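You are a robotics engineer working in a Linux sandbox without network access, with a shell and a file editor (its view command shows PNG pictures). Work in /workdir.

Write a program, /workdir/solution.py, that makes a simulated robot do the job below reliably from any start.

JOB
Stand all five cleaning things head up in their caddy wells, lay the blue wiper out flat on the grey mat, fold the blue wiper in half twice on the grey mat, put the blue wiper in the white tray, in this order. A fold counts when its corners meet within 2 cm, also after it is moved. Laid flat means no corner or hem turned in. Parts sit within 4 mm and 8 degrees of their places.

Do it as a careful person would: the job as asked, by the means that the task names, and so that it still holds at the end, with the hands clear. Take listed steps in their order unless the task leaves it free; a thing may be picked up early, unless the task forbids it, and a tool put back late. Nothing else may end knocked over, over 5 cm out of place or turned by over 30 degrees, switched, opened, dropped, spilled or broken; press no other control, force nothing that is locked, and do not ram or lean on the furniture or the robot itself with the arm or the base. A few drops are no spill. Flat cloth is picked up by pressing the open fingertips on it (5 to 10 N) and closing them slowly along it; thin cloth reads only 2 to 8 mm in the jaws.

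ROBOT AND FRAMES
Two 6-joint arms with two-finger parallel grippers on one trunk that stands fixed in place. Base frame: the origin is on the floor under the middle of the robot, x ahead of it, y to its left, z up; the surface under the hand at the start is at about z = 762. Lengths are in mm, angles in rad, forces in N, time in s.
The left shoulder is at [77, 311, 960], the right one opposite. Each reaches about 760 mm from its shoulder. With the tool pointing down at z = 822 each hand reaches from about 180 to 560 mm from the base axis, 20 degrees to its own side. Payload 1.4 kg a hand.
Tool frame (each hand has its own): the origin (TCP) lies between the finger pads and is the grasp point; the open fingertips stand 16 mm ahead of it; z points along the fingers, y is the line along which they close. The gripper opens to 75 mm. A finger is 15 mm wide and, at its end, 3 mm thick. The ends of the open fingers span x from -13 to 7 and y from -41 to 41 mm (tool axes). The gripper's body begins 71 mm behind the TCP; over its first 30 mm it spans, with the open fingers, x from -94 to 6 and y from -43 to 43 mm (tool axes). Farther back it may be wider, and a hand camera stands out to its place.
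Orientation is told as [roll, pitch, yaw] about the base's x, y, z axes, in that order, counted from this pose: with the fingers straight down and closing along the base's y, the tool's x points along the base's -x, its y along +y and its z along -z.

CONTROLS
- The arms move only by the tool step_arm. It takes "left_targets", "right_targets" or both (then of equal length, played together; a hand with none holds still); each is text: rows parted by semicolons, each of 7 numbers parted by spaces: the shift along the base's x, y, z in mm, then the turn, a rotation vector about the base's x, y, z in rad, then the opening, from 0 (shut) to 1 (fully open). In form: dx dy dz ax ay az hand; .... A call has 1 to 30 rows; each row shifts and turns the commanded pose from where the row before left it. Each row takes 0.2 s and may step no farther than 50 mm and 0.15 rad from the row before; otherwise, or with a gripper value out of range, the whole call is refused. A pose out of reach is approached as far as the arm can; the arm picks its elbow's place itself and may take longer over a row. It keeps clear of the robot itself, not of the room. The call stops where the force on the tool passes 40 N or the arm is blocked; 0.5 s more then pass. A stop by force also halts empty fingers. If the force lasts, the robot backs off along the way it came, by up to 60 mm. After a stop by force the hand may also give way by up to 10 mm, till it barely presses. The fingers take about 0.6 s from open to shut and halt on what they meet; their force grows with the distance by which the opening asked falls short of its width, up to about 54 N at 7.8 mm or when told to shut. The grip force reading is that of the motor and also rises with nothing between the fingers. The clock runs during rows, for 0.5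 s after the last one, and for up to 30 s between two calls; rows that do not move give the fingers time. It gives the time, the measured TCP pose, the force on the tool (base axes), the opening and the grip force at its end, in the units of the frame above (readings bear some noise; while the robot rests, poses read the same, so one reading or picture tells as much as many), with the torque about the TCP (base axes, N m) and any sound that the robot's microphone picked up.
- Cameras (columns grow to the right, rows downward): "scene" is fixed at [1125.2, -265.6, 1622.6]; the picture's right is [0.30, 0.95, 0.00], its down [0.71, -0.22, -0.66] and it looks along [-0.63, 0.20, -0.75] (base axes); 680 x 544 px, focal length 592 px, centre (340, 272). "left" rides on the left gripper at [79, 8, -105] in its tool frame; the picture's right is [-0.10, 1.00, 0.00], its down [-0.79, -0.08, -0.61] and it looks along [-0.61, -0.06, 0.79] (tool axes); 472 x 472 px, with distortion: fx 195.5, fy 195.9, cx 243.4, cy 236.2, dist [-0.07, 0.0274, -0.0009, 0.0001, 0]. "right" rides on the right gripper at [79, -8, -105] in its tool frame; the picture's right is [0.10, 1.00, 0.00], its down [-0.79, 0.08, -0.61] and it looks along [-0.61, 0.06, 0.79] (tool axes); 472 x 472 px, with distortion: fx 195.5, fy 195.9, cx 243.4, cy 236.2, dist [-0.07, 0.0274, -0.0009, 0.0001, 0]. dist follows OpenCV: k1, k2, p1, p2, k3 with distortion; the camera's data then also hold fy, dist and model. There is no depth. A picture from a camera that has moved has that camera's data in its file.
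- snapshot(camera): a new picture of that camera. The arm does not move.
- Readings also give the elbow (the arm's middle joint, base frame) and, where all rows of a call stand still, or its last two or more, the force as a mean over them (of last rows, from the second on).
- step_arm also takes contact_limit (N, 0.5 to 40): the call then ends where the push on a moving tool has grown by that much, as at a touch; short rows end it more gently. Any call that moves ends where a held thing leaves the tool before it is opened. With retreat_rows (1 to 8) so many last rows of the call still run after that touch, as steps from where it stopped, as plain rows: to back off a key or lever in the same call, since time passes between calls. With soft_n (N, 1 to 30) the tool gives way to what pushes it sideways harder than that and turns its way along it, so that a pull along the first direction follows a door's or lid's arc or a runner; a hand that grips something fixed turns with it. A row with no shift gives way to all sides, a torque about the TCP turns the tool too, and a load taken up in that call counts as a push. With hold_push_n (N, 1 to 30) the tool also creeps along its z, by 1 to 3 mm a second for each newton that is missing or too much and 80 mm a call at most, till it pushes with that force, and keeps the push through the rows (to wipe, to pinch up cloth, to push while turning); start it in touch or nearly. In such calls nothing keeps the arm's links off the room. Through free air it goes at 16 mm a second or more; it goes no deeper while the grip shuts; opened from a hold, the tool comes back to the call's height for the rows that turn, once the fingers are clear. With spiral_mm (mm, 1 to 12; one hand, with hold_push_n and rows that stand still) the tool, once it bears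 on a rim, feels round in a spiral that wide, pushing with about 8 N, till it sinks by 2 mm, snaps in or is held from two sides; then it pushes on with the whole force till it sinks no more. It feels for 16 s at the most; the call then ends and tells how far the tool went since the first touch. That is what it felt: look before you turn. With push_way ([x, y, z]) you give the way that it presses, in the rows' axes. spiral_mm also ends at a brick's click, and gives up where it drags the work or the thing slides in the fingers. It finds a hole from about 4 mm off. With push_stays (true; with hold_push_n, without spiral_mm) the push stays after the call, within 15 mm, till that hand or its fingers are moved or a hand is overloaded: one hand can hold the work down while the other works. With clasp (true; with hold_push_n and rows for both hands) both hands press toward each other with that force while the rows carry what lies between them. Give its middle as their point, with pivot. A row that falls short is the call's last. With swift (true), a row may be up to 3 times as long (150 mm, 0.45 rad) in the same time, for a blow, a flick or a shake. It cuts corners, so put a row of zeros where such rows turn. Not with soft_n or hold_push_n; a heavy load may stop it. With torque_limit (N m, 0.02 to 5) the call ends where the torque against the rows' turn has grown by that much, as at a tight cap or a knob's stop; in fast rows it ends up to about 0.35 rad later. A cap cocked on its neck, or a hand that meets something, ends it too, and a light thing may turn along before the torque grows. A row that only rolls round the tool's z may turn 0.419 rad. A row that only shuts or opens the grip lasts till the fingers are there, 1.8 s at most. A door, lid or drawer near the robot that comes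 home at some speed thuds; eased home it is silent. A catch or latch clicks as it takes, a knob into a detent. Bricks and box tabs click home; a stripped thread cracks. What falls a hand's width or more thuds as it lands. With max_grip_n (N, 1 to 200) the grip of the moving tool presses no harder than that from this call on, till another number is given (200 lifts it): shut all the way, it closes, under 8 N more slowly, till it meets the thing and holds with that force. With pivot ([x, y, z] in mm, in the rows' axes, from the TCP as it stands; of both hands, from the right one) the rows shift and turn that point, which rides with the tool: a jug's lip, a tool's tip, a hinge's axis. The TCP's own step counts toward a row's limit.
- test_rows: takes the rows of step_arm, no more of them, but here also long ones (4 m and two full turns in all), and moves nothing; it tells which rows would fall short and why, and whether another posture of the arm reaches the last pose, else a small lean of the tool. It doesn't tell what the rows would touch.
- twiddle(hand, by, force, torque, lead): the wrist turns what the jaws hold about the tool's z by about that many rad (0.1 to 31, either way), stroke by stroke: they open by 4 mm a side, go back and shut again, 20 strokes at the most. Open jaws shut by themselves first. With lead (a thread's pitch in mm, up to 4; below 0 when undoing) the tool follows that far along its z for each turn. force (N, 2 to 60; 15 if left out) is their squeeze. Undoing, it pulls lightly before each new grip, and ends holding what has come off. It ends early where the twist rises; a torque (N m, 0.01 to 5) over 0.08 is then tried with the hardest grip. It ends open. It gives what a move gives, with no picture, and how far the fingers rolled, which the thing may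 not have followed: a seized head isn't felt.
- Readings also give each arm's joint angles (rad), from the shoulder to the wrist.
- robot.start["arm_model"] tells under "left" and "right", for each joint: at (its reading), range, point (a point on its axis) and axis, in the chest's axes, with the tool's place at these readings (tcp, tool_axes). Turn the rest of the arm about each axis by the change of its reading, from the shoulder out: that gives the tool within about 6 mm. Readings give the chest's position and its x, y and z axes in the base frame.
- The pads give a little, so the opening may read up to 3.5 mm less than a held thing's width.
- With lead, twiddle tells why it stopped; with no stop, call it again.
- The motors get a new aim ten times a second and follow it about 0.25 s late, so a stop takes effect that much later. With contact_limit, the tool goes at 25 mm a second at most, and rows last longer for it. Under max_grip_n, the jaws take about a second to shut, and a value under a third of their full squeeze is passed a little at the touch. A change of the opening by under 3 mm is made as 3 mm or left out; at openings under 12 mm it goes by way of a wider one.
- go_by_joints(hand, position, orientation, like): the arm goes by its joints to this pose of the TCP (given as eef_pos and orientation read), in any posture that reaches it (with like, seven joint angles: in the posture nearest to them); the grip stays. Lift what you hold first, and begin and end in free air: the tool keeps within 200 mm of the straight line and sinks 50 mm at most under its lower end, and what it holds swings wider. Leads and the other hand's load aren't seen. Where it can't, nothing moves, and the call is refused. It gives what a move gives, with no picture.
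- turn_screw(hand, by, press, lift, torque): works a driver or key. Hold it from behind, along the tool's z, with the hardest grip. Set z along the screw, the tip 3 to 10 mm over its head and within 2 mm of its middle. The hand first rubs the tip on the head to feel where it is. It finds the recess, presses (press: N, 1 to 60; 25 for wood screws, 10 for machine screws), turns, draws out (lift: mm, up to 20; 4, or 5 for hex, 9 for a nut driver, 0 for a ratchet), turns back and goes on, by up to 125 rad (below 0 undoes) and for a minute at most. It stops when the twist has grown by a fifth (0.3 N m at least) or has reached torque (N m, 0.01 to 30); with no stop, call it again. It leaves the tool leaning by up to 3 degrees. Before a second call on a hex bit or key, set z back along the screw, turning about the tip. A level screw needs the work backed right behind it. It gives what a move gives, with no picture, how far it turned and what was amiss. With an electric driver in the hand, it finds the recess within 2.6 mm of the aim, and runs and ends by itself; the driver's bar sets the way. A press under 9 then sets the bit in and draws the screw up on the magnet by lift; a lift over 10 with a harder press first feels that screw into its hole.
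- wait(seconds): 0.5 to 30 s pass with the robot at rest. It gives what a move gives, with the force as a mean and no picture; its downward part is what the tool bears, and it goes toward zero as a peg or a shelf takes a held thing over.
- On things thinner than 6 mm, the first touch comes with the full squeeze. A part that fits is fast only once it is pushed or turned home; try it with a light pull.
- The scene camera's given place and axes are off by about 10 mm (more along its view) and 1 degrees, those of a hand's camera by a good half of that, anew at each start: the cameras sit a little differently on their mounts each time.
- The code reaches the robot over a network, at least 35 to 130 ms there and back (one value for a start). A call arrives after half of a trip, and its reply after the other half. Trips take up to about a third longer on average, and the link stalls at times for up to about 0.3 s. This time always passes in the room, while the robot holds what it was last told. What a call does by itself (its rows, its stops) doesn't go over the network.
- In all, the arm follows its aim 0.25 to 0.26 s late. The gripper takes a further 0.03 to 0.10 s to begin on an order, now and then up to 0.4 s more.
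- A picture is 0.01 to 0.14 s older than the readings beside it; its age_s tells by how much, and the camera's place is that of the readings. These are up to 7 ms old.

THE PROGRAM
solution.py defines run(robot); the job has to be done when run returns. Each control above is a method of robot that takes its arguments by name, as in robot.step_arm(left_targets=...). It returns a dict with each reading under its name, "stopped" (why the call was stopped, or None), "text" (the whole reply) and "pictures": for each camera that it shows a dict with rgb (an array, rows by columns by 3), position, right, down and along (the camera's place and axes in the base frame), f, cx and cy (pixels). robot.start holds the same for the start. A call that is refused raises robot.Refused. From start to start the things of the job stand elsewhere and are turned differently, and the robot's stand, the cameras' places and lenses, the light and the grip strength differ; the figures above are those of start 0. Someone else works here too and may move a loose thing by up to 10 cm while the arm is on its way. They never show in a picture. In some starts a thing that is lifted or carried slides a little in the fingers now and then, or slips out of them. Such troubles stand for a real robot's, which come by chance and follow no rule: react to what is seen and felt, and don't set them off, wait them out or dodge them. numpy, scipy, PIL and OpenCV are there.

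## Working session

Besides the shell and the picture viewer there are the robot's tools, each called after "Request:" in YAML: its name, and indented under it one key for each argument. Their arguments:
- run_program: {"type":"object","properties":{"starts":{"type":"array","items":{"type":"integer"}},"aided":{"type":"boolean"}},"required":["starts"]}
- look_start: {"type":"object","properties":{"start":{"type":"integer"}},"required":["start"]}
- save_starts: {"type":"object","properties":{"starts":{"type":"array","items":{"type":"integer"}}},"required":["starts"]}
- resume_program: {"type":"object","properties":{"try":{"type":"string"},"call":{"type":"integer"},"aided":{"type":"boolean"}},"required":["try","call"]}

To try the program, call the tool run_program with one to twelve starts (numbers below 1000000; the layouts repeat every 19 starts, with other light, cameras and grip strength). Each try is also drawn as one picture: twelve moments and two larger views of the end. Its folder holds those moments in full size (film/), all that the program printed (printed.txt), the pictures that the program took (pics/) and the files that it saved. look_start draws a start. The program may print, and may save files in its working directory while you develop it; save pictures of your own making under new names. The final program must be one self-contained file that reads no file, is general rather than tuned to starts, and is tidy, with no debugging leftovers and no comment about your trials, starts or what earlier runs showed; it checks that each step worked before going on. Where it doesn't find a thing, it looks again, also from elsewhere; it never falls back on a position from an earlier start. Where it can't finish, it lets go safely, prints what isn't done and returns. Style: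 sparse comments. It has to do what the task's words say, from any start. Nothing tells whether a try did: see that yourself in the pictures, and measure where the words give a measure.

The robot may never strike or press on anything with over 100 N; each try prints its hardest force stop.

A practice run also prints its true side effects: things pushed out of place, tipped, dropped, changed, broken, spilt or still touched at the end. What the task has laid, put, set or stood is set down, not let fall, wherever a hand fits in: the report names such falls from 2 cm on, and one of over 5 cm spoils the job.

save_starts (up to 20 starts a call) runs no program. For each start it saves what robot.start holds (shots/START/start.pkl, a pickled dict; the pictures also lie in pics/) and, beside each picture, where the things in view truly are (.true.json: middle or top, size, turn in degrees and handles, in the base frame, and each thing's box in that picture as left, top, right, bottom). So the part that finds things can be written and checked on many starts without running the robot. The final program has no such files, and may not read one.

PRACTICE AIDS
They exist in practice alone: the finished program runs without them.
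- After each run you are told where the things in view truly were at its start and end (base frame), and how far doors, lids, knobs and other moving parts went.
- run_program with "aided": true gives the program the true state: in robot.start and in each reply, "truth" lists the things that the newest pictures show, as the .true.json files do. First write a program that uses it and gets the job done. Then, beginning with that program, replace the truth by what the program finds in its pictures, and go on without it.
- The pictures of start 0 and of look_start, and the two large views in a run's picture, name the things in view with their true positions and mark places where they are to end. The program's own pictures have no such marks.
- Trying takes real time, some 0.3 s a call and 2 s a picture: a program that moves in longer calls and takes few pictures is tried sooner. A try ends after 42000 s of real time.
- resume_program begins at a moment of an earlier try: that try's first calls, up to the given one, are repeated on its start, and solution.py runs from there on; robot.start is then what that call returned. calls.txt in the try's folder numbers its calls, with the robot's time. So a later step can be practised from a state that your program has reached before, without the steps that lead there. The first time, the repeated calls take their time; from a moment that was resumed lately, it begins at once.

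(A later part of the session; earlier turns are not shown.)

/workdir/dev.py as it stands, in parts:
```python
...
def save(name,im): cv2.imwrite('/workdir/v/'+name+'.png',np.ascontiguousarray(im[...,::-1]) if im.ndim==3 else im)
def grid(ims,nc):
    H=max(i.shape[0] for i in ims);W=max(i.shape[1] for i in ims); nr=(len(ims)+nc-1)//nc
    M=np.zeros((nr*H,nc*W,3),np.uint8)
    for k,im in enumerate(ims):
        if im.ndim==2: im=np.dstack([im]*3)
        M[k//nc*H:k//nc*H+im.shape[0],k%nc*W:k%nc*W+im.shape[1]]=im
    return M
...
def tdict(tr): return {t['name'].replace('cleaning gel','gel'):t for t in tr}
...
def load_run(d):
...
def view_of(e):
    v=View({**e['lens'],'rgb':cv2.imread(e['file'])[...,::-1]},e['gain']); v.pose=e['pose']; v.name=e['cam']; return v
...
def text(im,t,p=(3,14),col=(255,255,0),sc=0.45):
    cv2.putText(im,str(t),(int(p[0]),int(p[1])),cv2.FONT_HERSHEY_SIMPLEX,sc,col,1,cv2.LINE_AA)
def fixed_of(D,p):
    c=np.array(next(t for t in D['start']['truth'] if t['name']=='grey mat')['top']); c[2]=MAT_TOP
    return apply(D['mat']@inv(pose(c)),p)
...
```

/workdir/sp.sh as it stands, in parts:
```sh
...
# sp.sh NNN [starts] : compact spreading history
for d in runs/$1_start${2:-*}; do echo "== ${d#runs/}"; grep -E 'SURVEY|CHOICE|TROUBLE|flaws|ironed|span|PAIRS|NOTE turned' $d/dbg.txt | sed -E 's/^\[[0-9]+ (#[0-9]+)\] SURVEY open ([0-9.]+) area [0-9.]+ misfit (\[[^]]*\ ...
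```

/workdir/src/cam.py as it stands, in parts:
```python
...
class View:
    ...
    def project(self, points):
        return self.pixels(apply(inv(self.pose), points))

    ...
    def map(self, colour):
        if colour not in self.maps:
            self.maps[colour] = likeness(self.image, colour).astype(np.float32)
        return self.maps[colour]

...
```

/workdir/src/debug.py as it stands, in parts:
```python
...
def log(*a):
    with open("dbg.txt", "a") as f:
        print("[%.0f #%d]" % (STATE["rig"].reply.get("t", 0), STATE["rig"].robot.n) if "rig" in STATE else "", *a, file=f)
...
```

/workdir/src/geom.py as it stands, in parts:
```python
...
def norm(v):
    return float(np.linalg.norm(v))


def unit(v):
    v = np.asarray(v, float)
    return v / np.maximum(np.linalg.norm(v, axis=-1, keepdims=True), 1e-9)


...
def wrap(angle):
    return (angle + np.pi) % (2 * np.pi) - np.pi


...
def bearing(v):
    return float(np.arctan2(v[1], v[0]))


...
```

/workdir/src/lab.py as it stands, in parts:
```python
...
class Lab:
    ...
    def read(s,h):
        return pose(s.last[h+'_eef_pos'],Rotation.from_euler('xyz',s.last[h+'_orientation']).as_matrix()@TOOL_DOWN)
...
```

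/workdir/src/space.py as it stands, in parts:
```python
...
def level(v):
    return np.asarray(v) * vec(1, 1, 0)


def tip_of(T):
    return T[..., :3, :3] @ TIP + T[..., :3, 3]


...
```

```bash
cd /workdir && cat sp.sh; for s in 133 138 141; do echo == $s; grep 'NOTE flaws\|ironed\|NOTE smooth\|CHOICE\|NOTE turned\|PAIRS 1' runs/127_start$s/dbg.txt | sed 's/ xy .*//; s/NOTE //; s/ironed.*/iron/; s/\(smooth . . [0-9]*\).*/\1/; s/\. \+/ /g; s/\.\]/]/g; s/\[ /[/g; s/^\[[0-9]* #\([0-9]*\)\]/\1/; s/CHOICE //; s/drag.*/HANG/; s/flaws //' | awk '{ if ($2 ~ /^[0-9]/) printf "\n%s", $0; else {$1=""; printf " |%s", $0} }'; echo; done
```

```text
#!/bin/bash
# sp.sh NNN [starts] : compact spreading history
for d in runs/$1_start${2:-*}; do echo "== ${d#runs/}"; grep -E 'SURVEY|CHOICE|TROUBLE|flaws|ironed|span|PAIRS|NOTE turned' $d/dbg.txt | sed -E 's/^\[[0-9]+ (#[0-9]+)\] SURVEY open ([0-9.]+) area [0-9.]+ misfit (\[[^]]*\]).*/\n\1 S\2/; s/^\[[0-9]+ #[0-9]+\] //; s/span ([0-9]+).*/sp\1/; s/ironed.*/iron/; s/ [rl] reach .*//; s/CHOICE //; s/NOTE //; s/\. +/ /g; s/\.\]/]/g; s/ rel .*//' | tr '\n' ' ' | sed -E 's/ +/ /g; s/ #/ | #/g'; echo; done
== 133
 | HANG | HANG | HANG | HANG | HANG | hem [0 1] [1 1]
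492 12 7 [9 2 0 1] [6 3 3 1] [3.6 3.4 3.5 3.4] true [6 4 3 7] | smooth 1 3 15
512 7 6 [7 3 1 3] [3 3 1 1] [3.8 3.5 3.5 3.3] true [2 4 2 3] | PAIRS 1 [9 5] | HANG | hem [1 2] [1 7]
651 33 28 [20 2 1 9] [11 2 2 1] [3.7 3.2 3.6 3.6] true [10 3 29 18] | smooth 1 3 45
671 21 18 [11 3 1 10] [4 2 2 4] [3.6 3.3 3.7 3.8] true [3 2 20 13] | smooth 0 2 23
692 31 19 [9 1 1 6] [2 2 1 1] [3.7 3.4 3.7 3.8] true [4 5 23 15] | smooth 0 3 31
713 35 22 [9 1 1 5] [2 2 1 1] [3.8 3.3 3.6 3.7] true [2 4 26 15] | hem [3 0] [1 0]
749 26 20 [6 4 0 2] [2 1 1 1] [3.6 3.4 3.5 3.7] true [2 6 24 15] | smooth 1 2 26
770 23 20 [6 6 0 2] [2 3 1 1] [3.7 3.4 3.4 3.7] true [3 7 23 16] | smooth 1 3 20
791 22 19 [5 6 1 5] [1 4 1 2] [3.6 3.3 3.5 3.7] true [2 7 25 15] | smooth 0 2 25
812 28 17 [8 3 1 2] [1 2 2 1] [3.8 3.5 3.5 3.8] true [2 8 21 19] | hem [3 0] [1 2]
== 138
 | HANG | HANG | HANG | HANG | hem [3 0] [1 5]
381 20 7 [6 1 6 13] [5 3 3 20] [3.7 3.5 3.8 4.8] true [10 4 6 36] | smooth 3 2 20
401 14 4 [2 1 7 14] [3 1 7 21] [3.6 3.5 3.7 4.9] true [9 4 4 36] | smooth 1 3 16
421 6 4 [3 3 7 15] [1 2 5 23] [3.6 3.6 3.7 4.7] true [9 4 6 38] | iron
440 5 5 [3 3 7 1] [2 3 5 13] [3.6 3.6 3.7 3.7] true [9 4 6 22] | turned 1 5 | turned 2 11 | iron | hem [2 1] [3 5]
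516 21 24 [6 5 42 8] [3 8 32 11] [3.5 3.6 3.9 3.9] true [4 6 54 10] | smooth 0 2 28
536 17 26 [2 1 48 4] [3 3 38 6] [3.6 3.7 4.6 3.9] true [6 2 56 5] | smooth 1 3 22
557 16 25 [2 2 40 6] [2 3 28 9] [3.6 3.5 4.6 3.7] true [7 2 49 9] | smooth 1 2 16
577 15 27 [2 4 38 6] [1 5 27 9] [3.5 3.7 4.6 3.8] true [6 5 46 9] | iron | iron
605 22 26 [1 4 44 7] [0 5 31 10] [3.4 3.7 4.3 3.6] true [6 5 49 9] | hem [0 3] [2 2]
641 31 22 [4 14 34 8] [2 15 30 11] [3.2 3.6 4.9 3.8] true [29 14 43 25] | smooth 0 2 36
662 41 15 [6 8 29 1] [6 10 29 2] [3.2 3.7 4.7 3.6] true [31 8 43 10] | smooth 0 3 41
683 32 9 [8 10 27 1] [7 12 25 2] [3.2 3.7 4.4 3.6] true [29 11 40 11] | smooth 1 3 24
704 23 14 [15 9 27 2] [13 10 25 3] [3.2 3.6 4.4 3.5] true [34 9 39 8] | iron | iron | iron
739 20 11 [2 11 29 2] [2 11 24 5] [3.5 3.5 4.5 3.6] true [12 11 38 12] | turned 1 3 | turned 2 2 | hem [3 0] [4 3]
806 21 10 [5 7 2 17] [4 7 4 25] [3.6 3.8 3.4 4.5] true [5 8 17 43] | smooth 0 2 18
827 11 9 [5 4 2 16] [3 4 1 24] [3.6 3.8 3.4 4.6] true [2 6 9 42] | iron
845 9 7 [4 4 3 1] [3 4 2 12] [3.7 3.8 3.4 3.6] true [2 6 9 22] | turned 1 5 | turned 2 21 | iron | hem [2 1] [0 30]
== 141
 | HANG | hem [2 1] [1 3]
313 12 6 [6 4 4 3] [6 4 3 2] [3.7 3.4 3.4 3.4] true [6 3 6 6] | PAIRS 1 [37 12] | hem [3 0] [5 3] | HANG | HANG | HANG | hem [3 0] [15 13]
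561 20 25 [7 34 1 0] [3 34 1 12] [3.7 4.6 2.8 3.6] true [2 57 8 26] | smooth 1 3 24
582 2 22 [6 32 2 1] [4 31 1 15] [3.7 4.7 3.2 3.6] true [5 60 5 28] | iron | iron
608 9 25 [7 31 3 1] [3 34 0 7] [3.6 4.6 3.2 3.1] true [5 62 6 16] | hem [1 2] [1 2]
643 8 23 [3 31 4 3] [2 33 0 0] [3.6 4.9 3.3 3.2] true [2 61 5 6] | iron
662 9 24 [4 30 6 2] [3 33 2 1] [3.6 4.7 3.3 3.3] true [2 61 4 6] | turned 1 3 | turned 2 1 | hem [2 1] [1 3]
729 13 4 [5 2 1 6] [22 5 0 3] [3.3 3.3 3.5 3.2] true [34 2 6 6] | iron
748 12 5 [3 2 1 6] [15 4 0 4] [3.9 3.4 3.4 3.3] true [28 2 5 6] | turned 1 14 | iron | turned 2 1 | hem [3 0] [15 3]
823 10 5 [3 12 2 3] [2 14 1 2] [3.3 4.4 3.3 3.4] true [2 20 5 4] | iron
842 9 5 [3 13 2 3] [2 15 1 1] [3.3 4.5 3.4 3.3] true [2 21 5 4] | turned 1 4 | turned 2 3 | hem [2 1] [1 1]
909 8 5 [5 2 6 6] [13 1 4 4] [4.3 3.2 3.4 3.5] true [23 4 9 4] | iron
927 8 4 [0 3 6 5] [6 1 5 4] [3.5 3.2 3.5 3.5] true [15 4 9 4] | PAIRS 1 [7 25]
```

```bash
cd /workdir && cat > fl.sh <<'E'
#!/bin/bash
# fl.sh NNN starts... : spreading history by flaw checks
r=$1; shift
for s in "$@"; do echo -n "== $s"; grep 'NOTE flaws\|ironed\|NOTE smooth\|CHOICE\|NOTE turned\|PAIRS 1\|NOTE hems\|NOTE tip\|TROUBLE' runs/${r}_start$s/dbg.txt | sed 's/ xy .*//; s/NOTE //; s/ironed.*/iron/; s/\(smooth . . [0-9]*\).*/\1/; s/\. \+/ /g; s/\.\]/]/g; s/\[ */[/g; s/^\[[0-9]* #\([0-9]*\)\]/\1/; s/CHOICE //; s/^\([0-9]*\) drag.*/\1 HANG#\1/; s/flaws //; s/tip \[[-0-9]* [-0-9]* -\([0-9]*\).*/L\1/; s/ [lr] reach.*//; s/TROUBLE /!/' | awk '{ if ($2 ~ /^[0-9]/) printf "\n%s", $0; else {$1=""; printf " |%s", $0} }'; echo; done
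E
chmod +x fl.sh; ./fl.sh 127 133 138 | grep "^=="; ./fl.sh 127 136 139 140 142 143 145 147 149 151; grep "no room" runs/127_start13[38]/dbg.txt | cut -c1-250
```

```text
== 133 | HANG#221 | L285 | hems [3.1, 3.2, 4.3] | HANG#263 | L259 | L268 | hems [3.3, 7.0, 9.1] | HANG#323 | L219 | !there is no room to lay the blue wiper down | HANG#370 | L261 | hems [4.8, 9.1, 12.6] | HANG#414 | L300 | hems [1.1, 3.1, 7.5] | hem [0 1] [1 1]
== 138 | HANG#189 | !there is no room for the left arm | HANG#210 | L227 | !there is no room to lay the blue wiper down | HANG#253 | L264 | hems [4.0, 5.0, 6.4] | HANG#299 | L313 | hems [1.4, 5.4, 7.4] | hem [3 0] [1 5]
== 136 | HANG#197 | L309 | hems [0.7, 5.1, 5.4] | hem [2 1] [0 3]
276 10 4 [9 3 6 2] [7 2 4 1] [3.7 3.3 3.5 3.3] true [10 4 5 4] | PAIRS 1 [2 13]
== 139 | HANG#222 | L297 | hems [0.3, 3.2, 6.1] | hem [2 1] [3 2]
298 7 4 [9 1 5 1] [6 0 4 0] [4.2 3.2 3.5 3.4] true [6 5 6 3] | PAIRS 1 [23 17]
== 140 | HANG#229 | L299 | hems [0.4, 5.3, 11.1] | hem [2 1] [1 2]
305 6 3 [8 3 3 3] [3 3 3 3] [3.8 3.6 3.4 3.5] true [4 4 4 3] | PAIRS 1 [2 8]
== 142 | HANG#189 | L294 | hems [2.5, 3.3, 6.7] | hem [3 2] [2 6]
267 12 5 [2 1 1 4] [2 1 2 7] [3.3 3.5 3.4 3.5] true [5 3 2 11] | iron
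285 11 5 [2 1 2 5] [2 1 3 6] [3.3 3.5 3.4 3.5] true [5 3 2 9] | PAIRS 1 [7 10]
== 143 | HANG#189 | L311 | hems [5.9, 7.4, 9.2] | HANG#232 | L319 | hems [2.2, 2.2, 6.6] | hem [0 3] [0 2]
311 8 4 [8 1 2 1] [4 0 1 1] [3.5 3.3 3.5 3.4] true [4 3 3 6] | PAIRS 1 [5 5]
== 145 | HANG#221 | L269 | hems [0.8, 4.3, 5.8] | hem [2 1] [1 5]
320 28 9 [13 4 6 0] [12 8 4 3] [3.8 3.8 3.5 3.3] true [10 39 6 7] | smooth 1 3 32
339 36 7 [12 1 3 3] [8 0 2 3] [3.7 3.5 3.5 3.4] true [8 31 3 4] | smooth 1 2 36
358 26 8 [14 1 4 1] [9 8 2 2] [3.7 3.5 3.6 3.3] true [8 39 3 6] | hems [0.7, 2.7] | hem [0 3] [2 1]
393 7 5 [11 7 3 1] [11 7 1 1] [4.7 3.4 3.6 3.3] true [18 9 4 6] | iron
410 7 5 [11 7 3 1] [11 8 1 1] [4.7 3.4 3.5 3.3] true [17 9 4 6] | turned 1 10 | iron | turned 2 3 | hems [1.7, 8.7] | hem [3 0] [4 6]
481 8 3 [7 8 1 4] [4 5 0 3] [3.5 3.9 3.2 3.3] true [3 12 4 5] | PAIRS 1 [4 8]
== 147 | HANG#191 | L314 | hems [0.3, 5.6, 12.3] | hem [2 1] [1 3]
269 10 6 [8 3 1 0] [7 3 2 2] [3.8 3.5 3.5 3.4] true [5 4 2 6] | PAIRS 1 [3 5] | !SETBACK the second fold came out askew | HANG#327 | L310 | hems [0.3, 6.5, 11.9] | hem [0 1] [1 3]
406 11 5 [10 1 4 1] [6 1 5 2] [3.6 3.3 3.5 3.5] true [6 4 9 5] | PAIRS 1 [13 7]
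== 149 | HANG#191 | L277 | hems [1.1, 4.9, 5.1] | hem [2 1] [1 4]
270 10 8 [2 6 6 2] [1 7 2 2] [3.3 3.7 3.6 3.5] true [2 8 3 4] | PAIRS 1 [2 4] | !SETBACK the first fold came out askew | hems [0.8, 8.2] | hem [2 0] [2 1] | HANG#330 | L318 | hems [0.4, 5.6, 10.8] | hem [0 3] [2 1]
409 27 28 [35 6 7 2] [36 6 4 2] [4.4 3.6 3.8 3.7] true [61 4 2 5] | smooth 3 2 27
429 14 25 [31 5 8 5] [31 6 5 4] [4.4 3.7 3.8 3.9] true [57 5 3 3] | iron
446 18 25 [32 6 8 5] [31 7 4 4] [4.3 3.6 3.8 3.8] true [57 6 3 4] | smooth 0 3 18
466 5 25 [31 4 7 3] [33 4 3 3] [4.4 3.6 3.8 3.7] true [57 4 2 3] | hems [2.4, 2.6, 5.2] | hem [2 1] [2 36] | hems [0.5] | hem [0 3] [1 1] | !the hands can't get at the blue wiper | hems [0.5] | hem [0 3] [1 1] | !the hands can't get at the blue wiper | HANG#506 | L333 | hems [2.9, 5.0, 7.7] | HANG#549 | L330 | hems [2.1, 5.9] | hem [3 2] [2 3]
631 29 28 [6 1 6 21] [6 1 3 35] [3.4 3.2 3.8 4.2] true [5 4 10 58] | smooth 3 2 29
652 11 22 [4 2 7 25] [5 1 3 31] [3.3 3.3 3.8 4.9] true [5 4 4 57] | smooth 1 3 20
672 10 22 [1 3 5 26] [2 2 2 32] [3.5 3.4 3.8 4.1] true [3 5 5 59] | iron
690 18 23 [3 4 6 29] [4 2 4 31] [3.5 3.4 3.8 4.7] true [4 5 6 59] | turned 1 4 | turned 2 30 | iron | hems [1.4, 9.2] | hem [0 1] [2 13]
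761 19 10 [6 7 4 5] [5 8 1 3] [3.5 3.8 3.4 3.5] true [3 10 6 2] | smooth 3 2 19
782 6 7 [4 7 3 5] [3 8 2 5] [3.4 3.9 3.5 3.5] true [3 7 3 4] | PAIRS 1 [8 3]
== 151 | !the flux pen doesn't sit in the hand as it should | HANG#321 | L278 | hems [3.1, 7.3, 11.0] | HANG#365 | L315 | hems [1.4, 1.5, 5.4] | hem [2 3] [2 17] | hems [1.4, 2.0, 5.1] | hem [0 1] [5 3]
472 8 5 [5 4 17 4] [3 2 16 4] [3.6 3.4 4.3 3.5] true [5 3 29 4] | iron
490 8 4 [5 5 15 4] [3 2 16 4] [3.6 3.4 4.3 3.6] true [5 4 30 4] | hems [1.2, 2.3, 4.8] | hem [0 1] [1 2]
526 6 4 [2 5 14 4] [0 2 17 3] [3.6 3.4 4.3 3.6] true [3 2 31 2] | iron
545 7 4 [1 5 15 5] [1 2 17 4] [3.5 3.4 4.4 3.7] true [3 3 31 2] | hems [1.0, 2.3] | hem [0 1] [2 1]
581 8 5 [2 4 16 2] [1 2 16 2] [3.5 3.3 4.3 3.6] true [4 3 32 4] | iron
600 7 4 [2 5 13 4] [1 1 14 2] [3.5 3.4 4.2 3.6] true [4 2 29 3] | HANG#600 | L333 | hems [0.3, 2.2, 3.7] | hem [2 1] [1 1]
680 22 11 [1 4 1 1] [15 3 1 1] [3.8 3.4 3.5 3.2] true [26 2 6 2] | smooth 3 2 22
701 7 4 [1 2 1 4] [11 2 4 2] [3.8 3.4 3.6 3.3] true [23 2 2 2] | iron
720 6 7 [4 2 1 5] [5 2 2 2] [3.3 3.4 3.6 3.4] true [15 2 3 2] | smooth 0 2 17
741 5 4 [4 2 2 2] [7 1 2 0] [3.3 3.3 3.5 3.3] true [16 3 5 3] | PAIRS 1 [6 27] | !SETBACK the blue wiper doesn't lie folded in the tray | HANG#830 | L308 | hems [0.4, 2.2, 3.3] | hem [0 1] [1 4] | !LATE
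runs/127_start133/dbg.txt:[645 #361] TROUBLE there is no room to lay the blue wiper down r reach 0.17 0/14 j2 beam 62 room 62 alcohol dispenser; l reach 0.22 0/14 j2 beam 64 room 64 alcohol dispenser apart -20
runs/127_start138/dbg.txt:[339 #203] TROUBLE there is no room for the left arm l reach 0.14 19/20 j4 beam 158 room 140 alcohol dispenser apart 228
runs/127_start138/dbg.txt:[420 #244] TROUBLE there is no room to lay the blue wiper down r reach 0.20 0/14 j2 beam 75 room 75 alcohol dispenser; l reach 0.37 0/14 j2 beam 76 room 76 alcohol dispenser apart -8
```

```bash
cd /workdir
cat t_12.py | head -40; python3 t_12.py 127 2>&1 | cut -c1-200; grep "PAIRS 1" -A1 runs/127_start149/dbg.txt | head -2 | cut -c1-200
```

```text
# corners in the fold-1 hang: offset from the hand above (x ahead, y outward, z)
exec(open('dev.py').read())
A=[]
for d in sorted(sum([glob.glob('runs/%s_*'%r) for r in sys.argv[1:]],[])):
    if not os.path.exists(d+'/log.pkl'): continue
    D=pickle.load(open(d+'/log.pkl','rb')); L=D['log']; own=lambda e:(lambda t: t and fixed_of(D,np.array(t['own_corners'])))(tdict(e['truth'] or []).get('blue wiper')); k=0
    for i,e in enumerate(L):
        if e['tag']=='half' and e['cam']=='scene':
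          k+=1
          try:
            h=next(x for x in L[i::-1] if x['tag']=='hover'); g=next(x for x in L[i::-1] if x['tag']=='hang'); c0,c1,c2=own(h),own(e),own(g)
            o=np.argsort(c0[:,1]); T,B=o[:2],o[2:]; T=T[np.argsort(c0[T,0])]; B=B[np.argsort(c0[B,0])]; s=''; row=[]
            for P,a,sg in ((T,'right',-1),(B,'left',1)):
                r=(c2[P]-tip_of(g['tools'][a]))*vec(1,sg,1); row+=[c0[P[0],2]-MAT_TOP,*r.ravel(),norm(c1[P[0]]-c1[P[1]])]
            A.append(row)
            if max(row[7],row[15])>13 or max(row[0],row[8])>7: print('%3s c%d'%(d[14:],k),(' z%2.0f near(%3.0f %3.0f %4.0f) far(%3.0f %3.0f %4.0f) -> %2.0f |'*2)%tuple(row))
          except Exception as x: print(d,e['n'],'?')
print(len(A)); print(np.median(A,0).round()); print(np.std(A,0).round())
136 c1  z 2 near(-23  12 -124) far(  6   9 -135) -> 13 | z 2 near(-19  -8 -132) far( -3 -12 -132) ->  2 |
139 c1  z 2 near( -5  -8 -126) far(  4   4 -135) -> 17 | z 2 near(-10   6 -131) far( 23   6 -106) -> 23 |
141 c1  z 2 near(-10   2 -130) far(  9   4 -134) -> 12 | z 2 near( -3   6 -131) far( 21   5 -105) -> 37 |
141 c2  z14 near(-28  -3 -120) far( -1   5 -132) -> 25 | z 2 near( -6  -0 -130) far( 15  -7 -127) ->  7 |
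142 c1  z 2 near(-11  19 -129) far( 13  10 -133) ->  7 | z 8 near(-19   9 -124) far(-14  16 -123) -> 10 |
151 c1  z16 near(-23   1 -125) far(-10   4 -135) -> 27 | z 2 near(-16  13 -132) far(  0   6 -130) ->  6 |
14
[   2.  -15.    6. -127.    5.    6. -134.    9.    2.  -12.   -1. -131.    9.   -1. -130.    5.]
[ 5.  8.  8.  3.  9.  4.  2.  7.  2.  6.  6.  3. 10.  8.  9. 10.]
[518 #297] PAIRS 1 [2. 4.] xy [2. 4.] rel [[0, 0, 2], [2, -1, 2], [30, -284, 3], [26, -285, 2]]
[518 #297] NOTE misfit 28 19 [ 6.  2.  5. 11.] True [ 408. -111.  795.] 0.1
```

```bash
cd /workdir && W=420 python3 cv.py 5 340 127_139:304-326/lifted,hang,down,half 127_141:319-342/lifted,hang,down,half; grep "lifted\|pressed\|refined" runs/127_start139/dbg.txt | tail -5;  grep "lifted\|pressed\|refined" runs/127_start141/dbg.txt | grep "#3[1-3]"
```

```text
[495 #302] refined [array([ 0.1, -0. ,  0. ]), array([-0.1,  0.2,  0. ])]
[500 #306] pressed right [ 1.  -1.5  2.6] [0.3 0.2 9.4]
[500 #306] pressed left [-0.3 -0.4  0.7] [-0.6  1.5  7.3]
[505 #310] lifted right GAP 1.6
[505 #311] lifted left GAP 1.8
[512 #317] refined [array([0.1, 0.4, 0. ]), array([-0.2, -0.7,  0. ])]
[517 #320] pressed right [ 0.1 -2.1  0.7] [0.7 0.8 9.4]
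[517 #320] pressed left [ 0.  -2.5  2.3] [-2.5  0.4 11. ]
[523 #324] lifted right GAP 1.8
[523 #325] lifted left GAP 1.8
```

View /workdir/v/a.png

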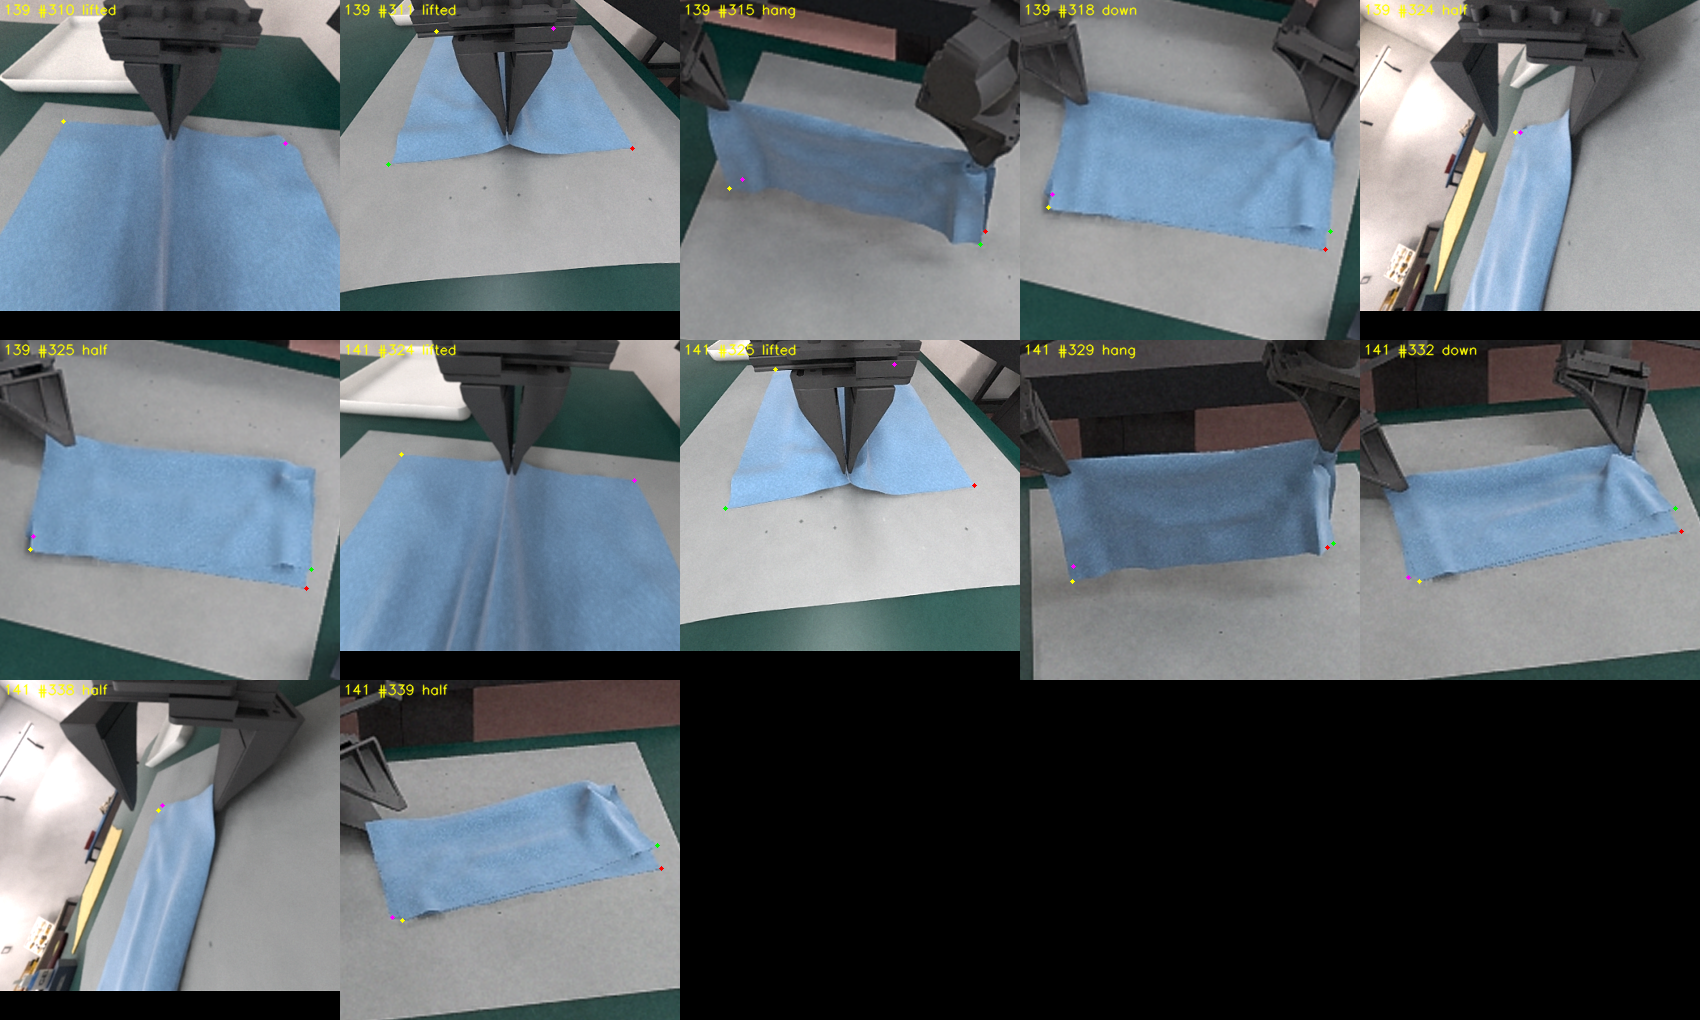

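```bash
cd /workdir && cat > zv.py <<'E'
# zv.py ncols size half side run_start:n,n ... : scene crops round one hand's fingertips
exec(open('dev.py').read())
nc,S,h=map(int,sys.argv[1:4]); side=sys.argv[4]; ims=[]
for a in sys.argv[5:]:
    r,ns=a.split(':'); D=load_run('runs/'+r.replace('_','_start'))
    for e in D['log']:
        if str(e['n']) not in ns.split(','): continue
        v=view_of(e); im=np.clip((v.raw*v.image.mean((0,1))/v.raw.mean((0,1))-20)*1.5,0,255).astype(np.uint8)
        o=v.project(tip_of(e['tools'][side])-(30*Z if e['tag']=='hang' else -30*X))-h; s=S/2/h
        im=cv2.warpAffine(im,np.array([[s,0,-o[0]*s],[0,s,-o[1]*s]]),(S,S),flags=cv2.INTER_CUBIC); text(im,f"{r} #{e['n']} {e['tag']} {e['gaps'][side]}"); ims.append(im)
save('a',grid(ims,nc))
E
grep -h span runs/127_start139/dbg.txt runs/127_start141/dbg.txt runs/127_start140/dbg.txt runs/127_start143/dbg.txt | grep "#3[12]"; python3 t_12.py 117 121 122 | awk '{print}' | cut -c1-140 | awk -F'->' '{split($3,a,"|"); split($2,b,"|"); if (a[1]+0>17 || b[1]+0>17) print}'; python3 zv.py 3 480 50 left 127_139:315,318 127_141:329,332 127_140:321,322,323,324,325
```

```text
[509 #314] span 267 [-2.1 -0.7 -1. ] [-0.2  2.9  0. ]
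[527 #328] span 265 [-2.3 -2.3  0.1] [0.  1.6 0.2]
[546 #320] span 268 [-0.9 -3.3 -0.4] [0.4 2.9 0.5]
[566 #327] span 263 [ 0.9 -3.4 -0.4] [-0.1  3.7  0. ]
 81 c1  z 2 near(-25  -1 -132) far(  0   0 -135) -> 11 | z 2 near(  7  15 -119) far( 19 -17 -112) -> 41 |
 84 c2  z 2 near( -1  23 -130) far( 22   8 -132) ->  6 | z 2 near(  9   4 -122) far( 13  14 -130) -> 19 |
101 c1  z 2 near( -2   6 -122) far(  2   5 -135) -> 24 | z 2 near(  2   1 -131) far( 11  -5 -131) ->  4 |
111 c1  z 2 near( 11   7 -131) far(  9  -3 -132) -> 26 | z 4 near( -4  -3 -149) far( 14  15 -118) -> 36 |
100 c1  z 2 near( -4  11 -131) far( 11   8 -130) ->  4 | z20 near(-25 -14 -129) far(  2   4 -134) -> 42 |
115 c2  z 2 near(  2  -5 -129) far( -9  14 -130) -> 17 | z 2 near( -3   3 -118) far(  3 -16 -149) -> 39 |
118 c2  z 2 near(  3  13 -124) far(  1  -2 -133) -> 24 | z 2 near(  1 -13 -147) far( 22  -1 -110) -> 81 |
123 c1  z 2 near(-13   2 -127) far(  3  10 -134) -> 53 | z 2 near( -6   1 -132) far( 12  -6 -130) ->  2 |
127 c2  z19 near(-13   8 -125) far(  7   9 -132) ->  9 | z12 near(-19  -6 -119) far(  4   5 -128) -> 23 |
127 c3  z 2 near( 14   5 -125) far(  3   0 -122) -> 18 | z 2 near(-13   2 -125) far( -1   1 -132) ->  6 |
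129 c3  z 2 near( -4   7 -130) far(  5  -0 -136) -> 16 | z 2 near( -4   2 -132) far( 31  -1 -101) -> 38 |
131 c2  z 5 near(-17  14 -129) far(  9   8 -130) ->  3 | z11 near(-24  -7 -125) far( -7  -4 -132) -> 23 |
131 c3  z 6 near(-26   1 -131) far(  8  -8 -134) ->  9 | z12 near(-20 -13 -124) far( -5  -6 -131) -> 25 |
```

View /workdir/v/a.png

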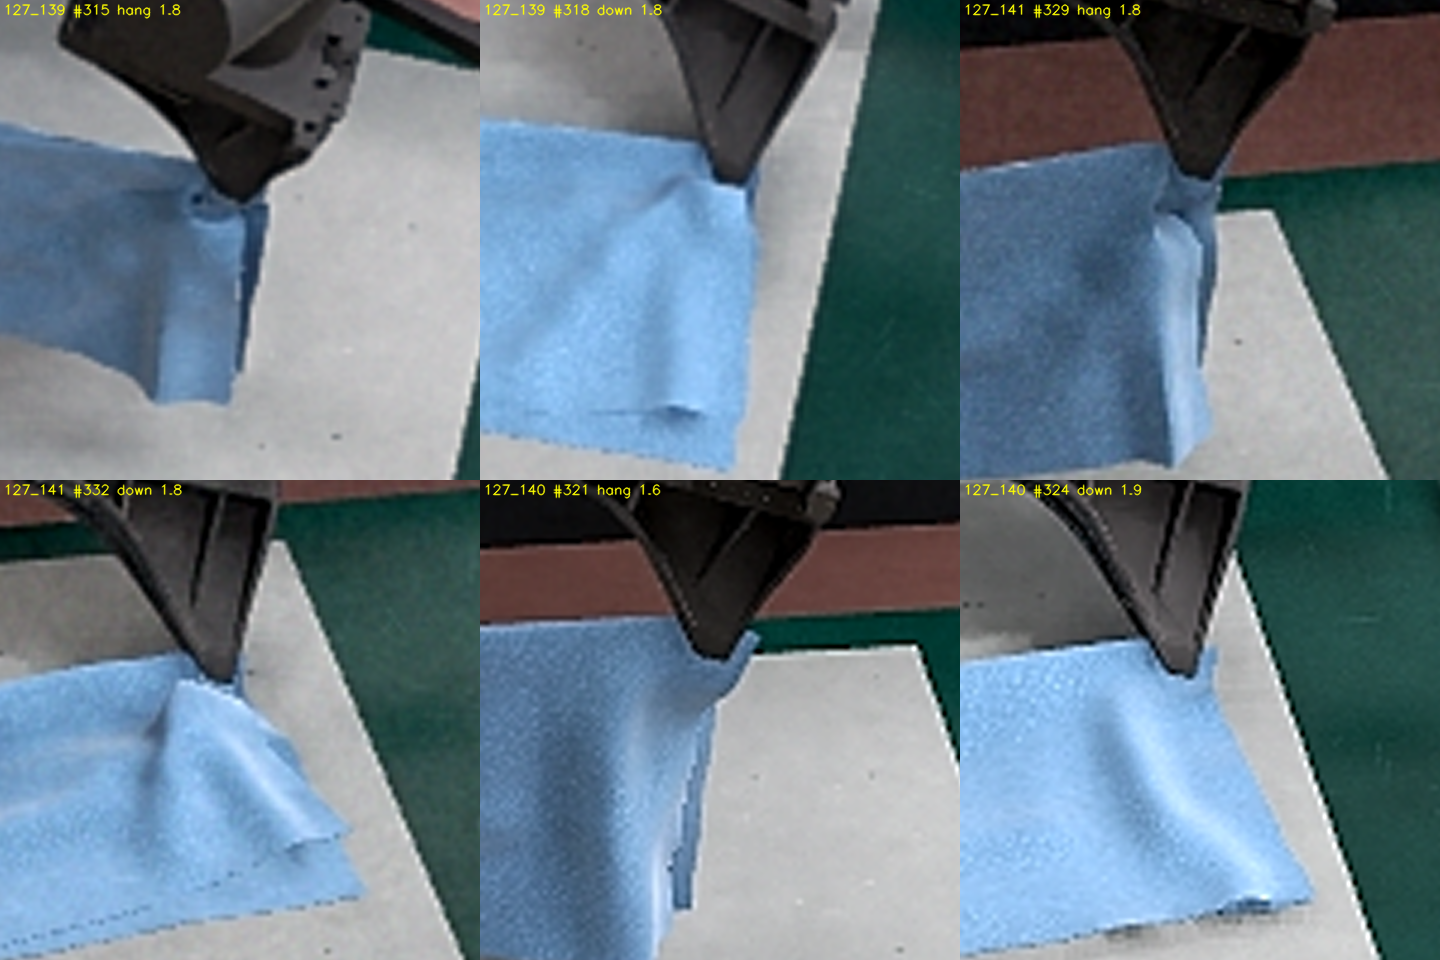

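```bash
cd /workdir; cat > t_15.py <<'E'
# fold-1 pinch places against the true corners, and the layers' lengths in the hang
exec(open('dev.py').read())
A=[]
for d in sorted(sum([glob.glob('runs/%s_*'%r) for r in sys.argv[1:]],[])):
    if not os.path.exists(d+'/log.pkl'): continue
    D=pickle.load(open(d+'/log.pkl','rb')); L=D['log']; own=lambda e:(lambda t: t and fixed_of(D,np.array(t['own_corners'])))(tdict(e['truth'] or []).get('blue wiper')); k=0
    for i,e in enumerate(L):
        if e['tag']=='half' and e['cam']=='scene':
          k+=1
          try:
            h,g,f=(next(x for x in L[i::-1] if x['tag']==t) for t in ('hover','hang','lifted')); c0,c1,c2=own(h),own(e),own(g)
            o=np.argsort(c0[:,1]); T,B=o[:2],o[2:]; T=T[np.argsort(c0[T,0])]; B=B[np.argsort(c0[B,0])]; row=[]
            for P,a,sg in ((T,'right',-1),(B,'left',1)):
                u=unit(level(c0[P[1]]-c0[P[0]])); p=tip_of(f['tools'][a])-c0[P].mean(0); z=(c2[P]-tip_of(g['tools'][a]))[:,2]
                row+=[p@u,-sg*p@np.cross(Z,u),np.degrees(wrap(bearing(f['tools'][a][:3,1])-bearing(u))),np.degrees(f['tools'][a][1,2])*-sg,*-z,norm(c1[P[0]]-c1[P[1]])]
            A.append(('%3s c%d'%(d[14:],k),row+[norm(c0[T[1]]-c0[B[1]]),norm(c0[T[0]]-c0[B[0]])]))
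          except Exception as x: print(d,e['n'],'?')
for n,r in sorted(A,key=lambda a:a[1][12])[:12]+[('median',np.median([a[1] for a in A],0)),('std   ',np.std([a[1] for a in A],0))]: print(n,(' along %2.0f depth %2.0f yaw %3.0f lean %3.0f near %3.0f far %3.0f -> %2.0f |'*2+' %.0f %.0f')%tuple(r))
print(len(A))
E
python3 t_15.py 117 121 122 127
```

```text
129 c3  along -4 depth 19 yaw   2 lean  -1 near 130 far 136 -> 16 | along  1 depth 11 yaw   1 lean   0 near 132 far 101 -> 38 | 289 288
141 c1  along -0 depth 23 yaw   2 lean   0 near 130 far 134 -> 12 | along  1 depth  9 yaw   1 lean  -0 near 131 far 105 -> 37 | 290 286
139 c1  along -2 depth 21 yaw   1 lean   0 near 126 far 135 -> 17 | along -1 depth 10 yaw   1 lean  -0 near 131 far 106 -> 23 | 291 286
118 c2  along -2 depth 19 yaw   3 lean   0 near 124 far 133 -> 24 | along  7 depth 12 yaw   0 lean  -1 near 147 far 110 -> 81 | 293 290
 81 c1  along -2 depth 18 yaw  -1 lean   0 near 132 far 135 -> 11 | along -4 depth 16 yaw  -1 lean   0 near 119 far 112 -> 41 | 285 295
111 c1  along -2 depth 18 yaw  -0 lean   0 near 131 far 132 -> 26 | along  1 depth 16 yaw   1 lean  11 near 149 far 118 -> 36 | 287 296
142 c1  along -1 depth 22 yaw  10 lean  -0 near 129 far 133 ->  7 | along -1 depth 13 yaw  -0 lean  -0 near 124 far 123 -> 10 | 294 294
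114 c3  along  0 depth 14 yaw   0 lean  -0 near 130 far 136 ->  7 | along -0 depth 13 yaw   0 lean  -0 near 125 far 125 ->  7 | 288 279
 79 c3  along -2 depth 24 yaw  12 lean  -0 near 127 far 134 ->  6 | along -1 depth  8 yaw   1 lean   0 near 130 far 125 -> 13 | 289 292
 79 c2  along -1 depth 24 yaw   9 lean  -0 near 130 far 131 ->  7 | along -2 depth 10 yaw   1 lean  -0 near 127 far 125 ->  4 | 291 295
103 c1  along -0 depth 15 yaw  -0 lean  -1 near 135 far 130 -> 16 | along  5 depth 13 yaw  -0 lean   0 near 128 far 125 ->  4 | 287 291
116 c1  along -1 depth 23 yaw  -0 lean   0 near 132 far 136 ->  8 | along  0 depth  9 yaw   1 lean  -0 near 130 far 126 ->  7 | 290 292
median  along -2 depth 20 yaw   1 lean  -0 near 128 far 134 ->  8 | along -1 depth 11 yaw   1 lean  -0 near 130 far 130 ->  5 | 290 291
std     along  3 depth  3 yaw   3 lean   0 near   3 far   3 ->  7 | along  3 depth  3 yaw   1 lean   4 near   5 far   6 -> 13 | 3 4
82
```

```bash
cd /workdir; grep "PAIRS 1" -A16 runs/127_start147/dbg.txt | grep "NOTE\|PAIRS" | head -12 | cut -c1-170;  W=420 python3 cv.py 5 340 127_147:296-326/half,end,drawn,arc,packet 127_149:285-298/down,half
```

```text
[553 #295] PAIRS 1 [3. 5.] xy [3. 5.] rel [[0, 0, 2], [1, 3, 2], [33, -284, 3], [28, -285, 2]]
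[553 #295] NOTE misfit 7 24 [20.  2.  3.  5.] True [381. -94. 794.] 0.09
[572 #301] NOTE under [-8.6 -1.6 -0. ] [-1.8 -2.3  3.3]
[577 #305] NOTE pushed True -10.0
[580 #308] NOTE clamp 2.0
[580 #308] NOTE course 1.15 back 60 x -60 27
[590 #314] PAIRS drawn [2. 3.] xy [2. 3.] rel [[0, 0, 2], [0, 2, 2], [84, -270, 2], [81, -269, 2]]
[590 #314] NOTE trailing [ 1. -3.  0.] [4. 2. 4. 2.]
[603 #318] NOTE arc [-59.9 -28.8  20.5]
[618 #325] PAIRS 2 [ 4. 49. 48. 53. 51.  5.] xy [ 4. 49. 48. 53. 51.  5.] rel [[0, 0, 2], [-2, 4, 2], [47, -15, 2], [44, -19, 3]]
[618 #325] NOTE misfit 31 20 [ 5.  6. 26. 10.] True
[618 #325] NOTE quad [[-141, -141], [16, -151], [27, -3], [-151, 1]]
```

View /workdir/v/a.png

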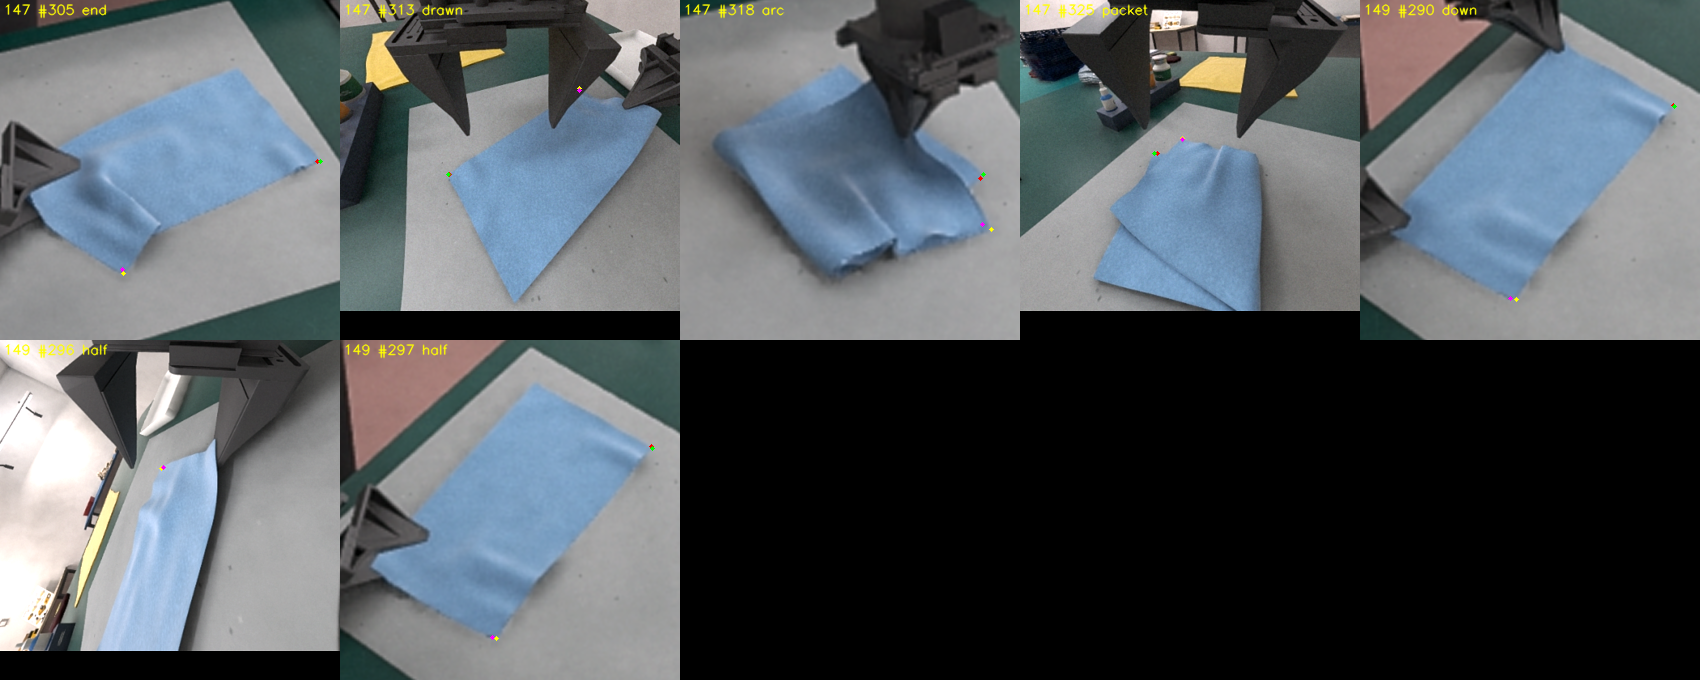

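```bash
cd /workdir
grep "PAIRS\|NOTE pushed\|NOTE clamp\|NOTE misfit" runs/127_start133/dbg.txt | sed 's/xy.*rel//' | cut -c1-170; grep "PAIRS 2\|NOTE clamp\|NOTE misfit\|over rim" runs/127_start149/dbg.txt | tail -6 | sed 's/xy.*rel//' | cut -c1-170; python3 t_6.py 127; W=420 python3 cv.py 5 300 127_133:538-556/end,shut,drawn 127_149:835-858/under,shut,gate,down,packet
```

```text
[999 #538] PAIRS 1 [9. 5.]  [[0, 0, 3], [-57, 282, 2], [-58, 287, 2], [-9, 0, 2]]
[999 #538] NOTE misfit 7 35 [31.  2.  1.  4.] True [ 415. -100.  791.] 0.18
[1024 #548] NOTE pushed True 3.7
[1028 #551] NOTE clamp 3.0
[1037 #556] PAIRS drawn [25.  5.]  [[0, 0, 2], [-64, 277, 2], [-66, 282, 2], [-25, 2, 2]]
[1063 #567] PAIRS 2 [17. 16. 42.  1. 26. 27.]  [[0, 0, 4], [0, -17, 3], [0, -16, 2], [4, -42, 9]]
[1063 #567] NOTE misfit 23 7 [3. 3. 5. 1.] True
[1516 #836] PAIRS 2 [9. 8. 4. 2. 9. 8.]  [[0, 0, 5], [4, 8, 3], [3, 7, 2], [3, 1, 8]]
[1516 #836] NOTE misfit 5 2 [3. 0. 2. 2.] True
[1533 #846] NOTE clamp 1.9
[1546 #851] NOTE over rim [-2. 44. 37.] [-61.4  40.8] [101.6 180.4] -22 -62 0.85 0.75
[1560 #860] PAIRS 2 [25. 26.  3.  3. 23. 24.]  [[0, 0, 9], [11, 22, 5], [9, 24, 4], [1, 2, 11]]
[1560 #860] NOTE misfit 10 6 [ 3.  3.  4. 10.] False
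-28 127 151 812 outer(-18,-19) top 17 -> under 32 moved 11 gap 3.2 open 0.24 top 27
 -9 127 139 368 outer( -3, -8) top 19 -> under 25 moved  0 gap 2.6 open 0.26 top 18
 -6 127 149 849 outer( -0, -6) top 15 -> under 19 moved 42 gap 1.9 open 0.27 top 20
 -4 127 143 380 outer( -4, -2) top 13 -> under 24 moved  1 gap 3.0 open 0.27 top 12
  0 127 145 547 outer(  5, -2) top 12 -> under 24 moved  0 gap 2.4 open 0.27 top 13
  1 127 140 372 outer( -5,  4) top 14 -> under 25 moved  1 gap 3.0 open 0.26 top 13
  4 127 136 342 outer(-13, 11) top 16 -> under 24 moved  1 gap 3.0 open 0.26 top 16
  8 127 142 355 outer(  0,  8) top 19 -> under 26 moved 32 gap 3.8 open 0.26 top 16
 16 127 147 473 outer(  4, 14) top 19 -> under 21 moved 46 gap 2.5 open 0.26 top 18
```

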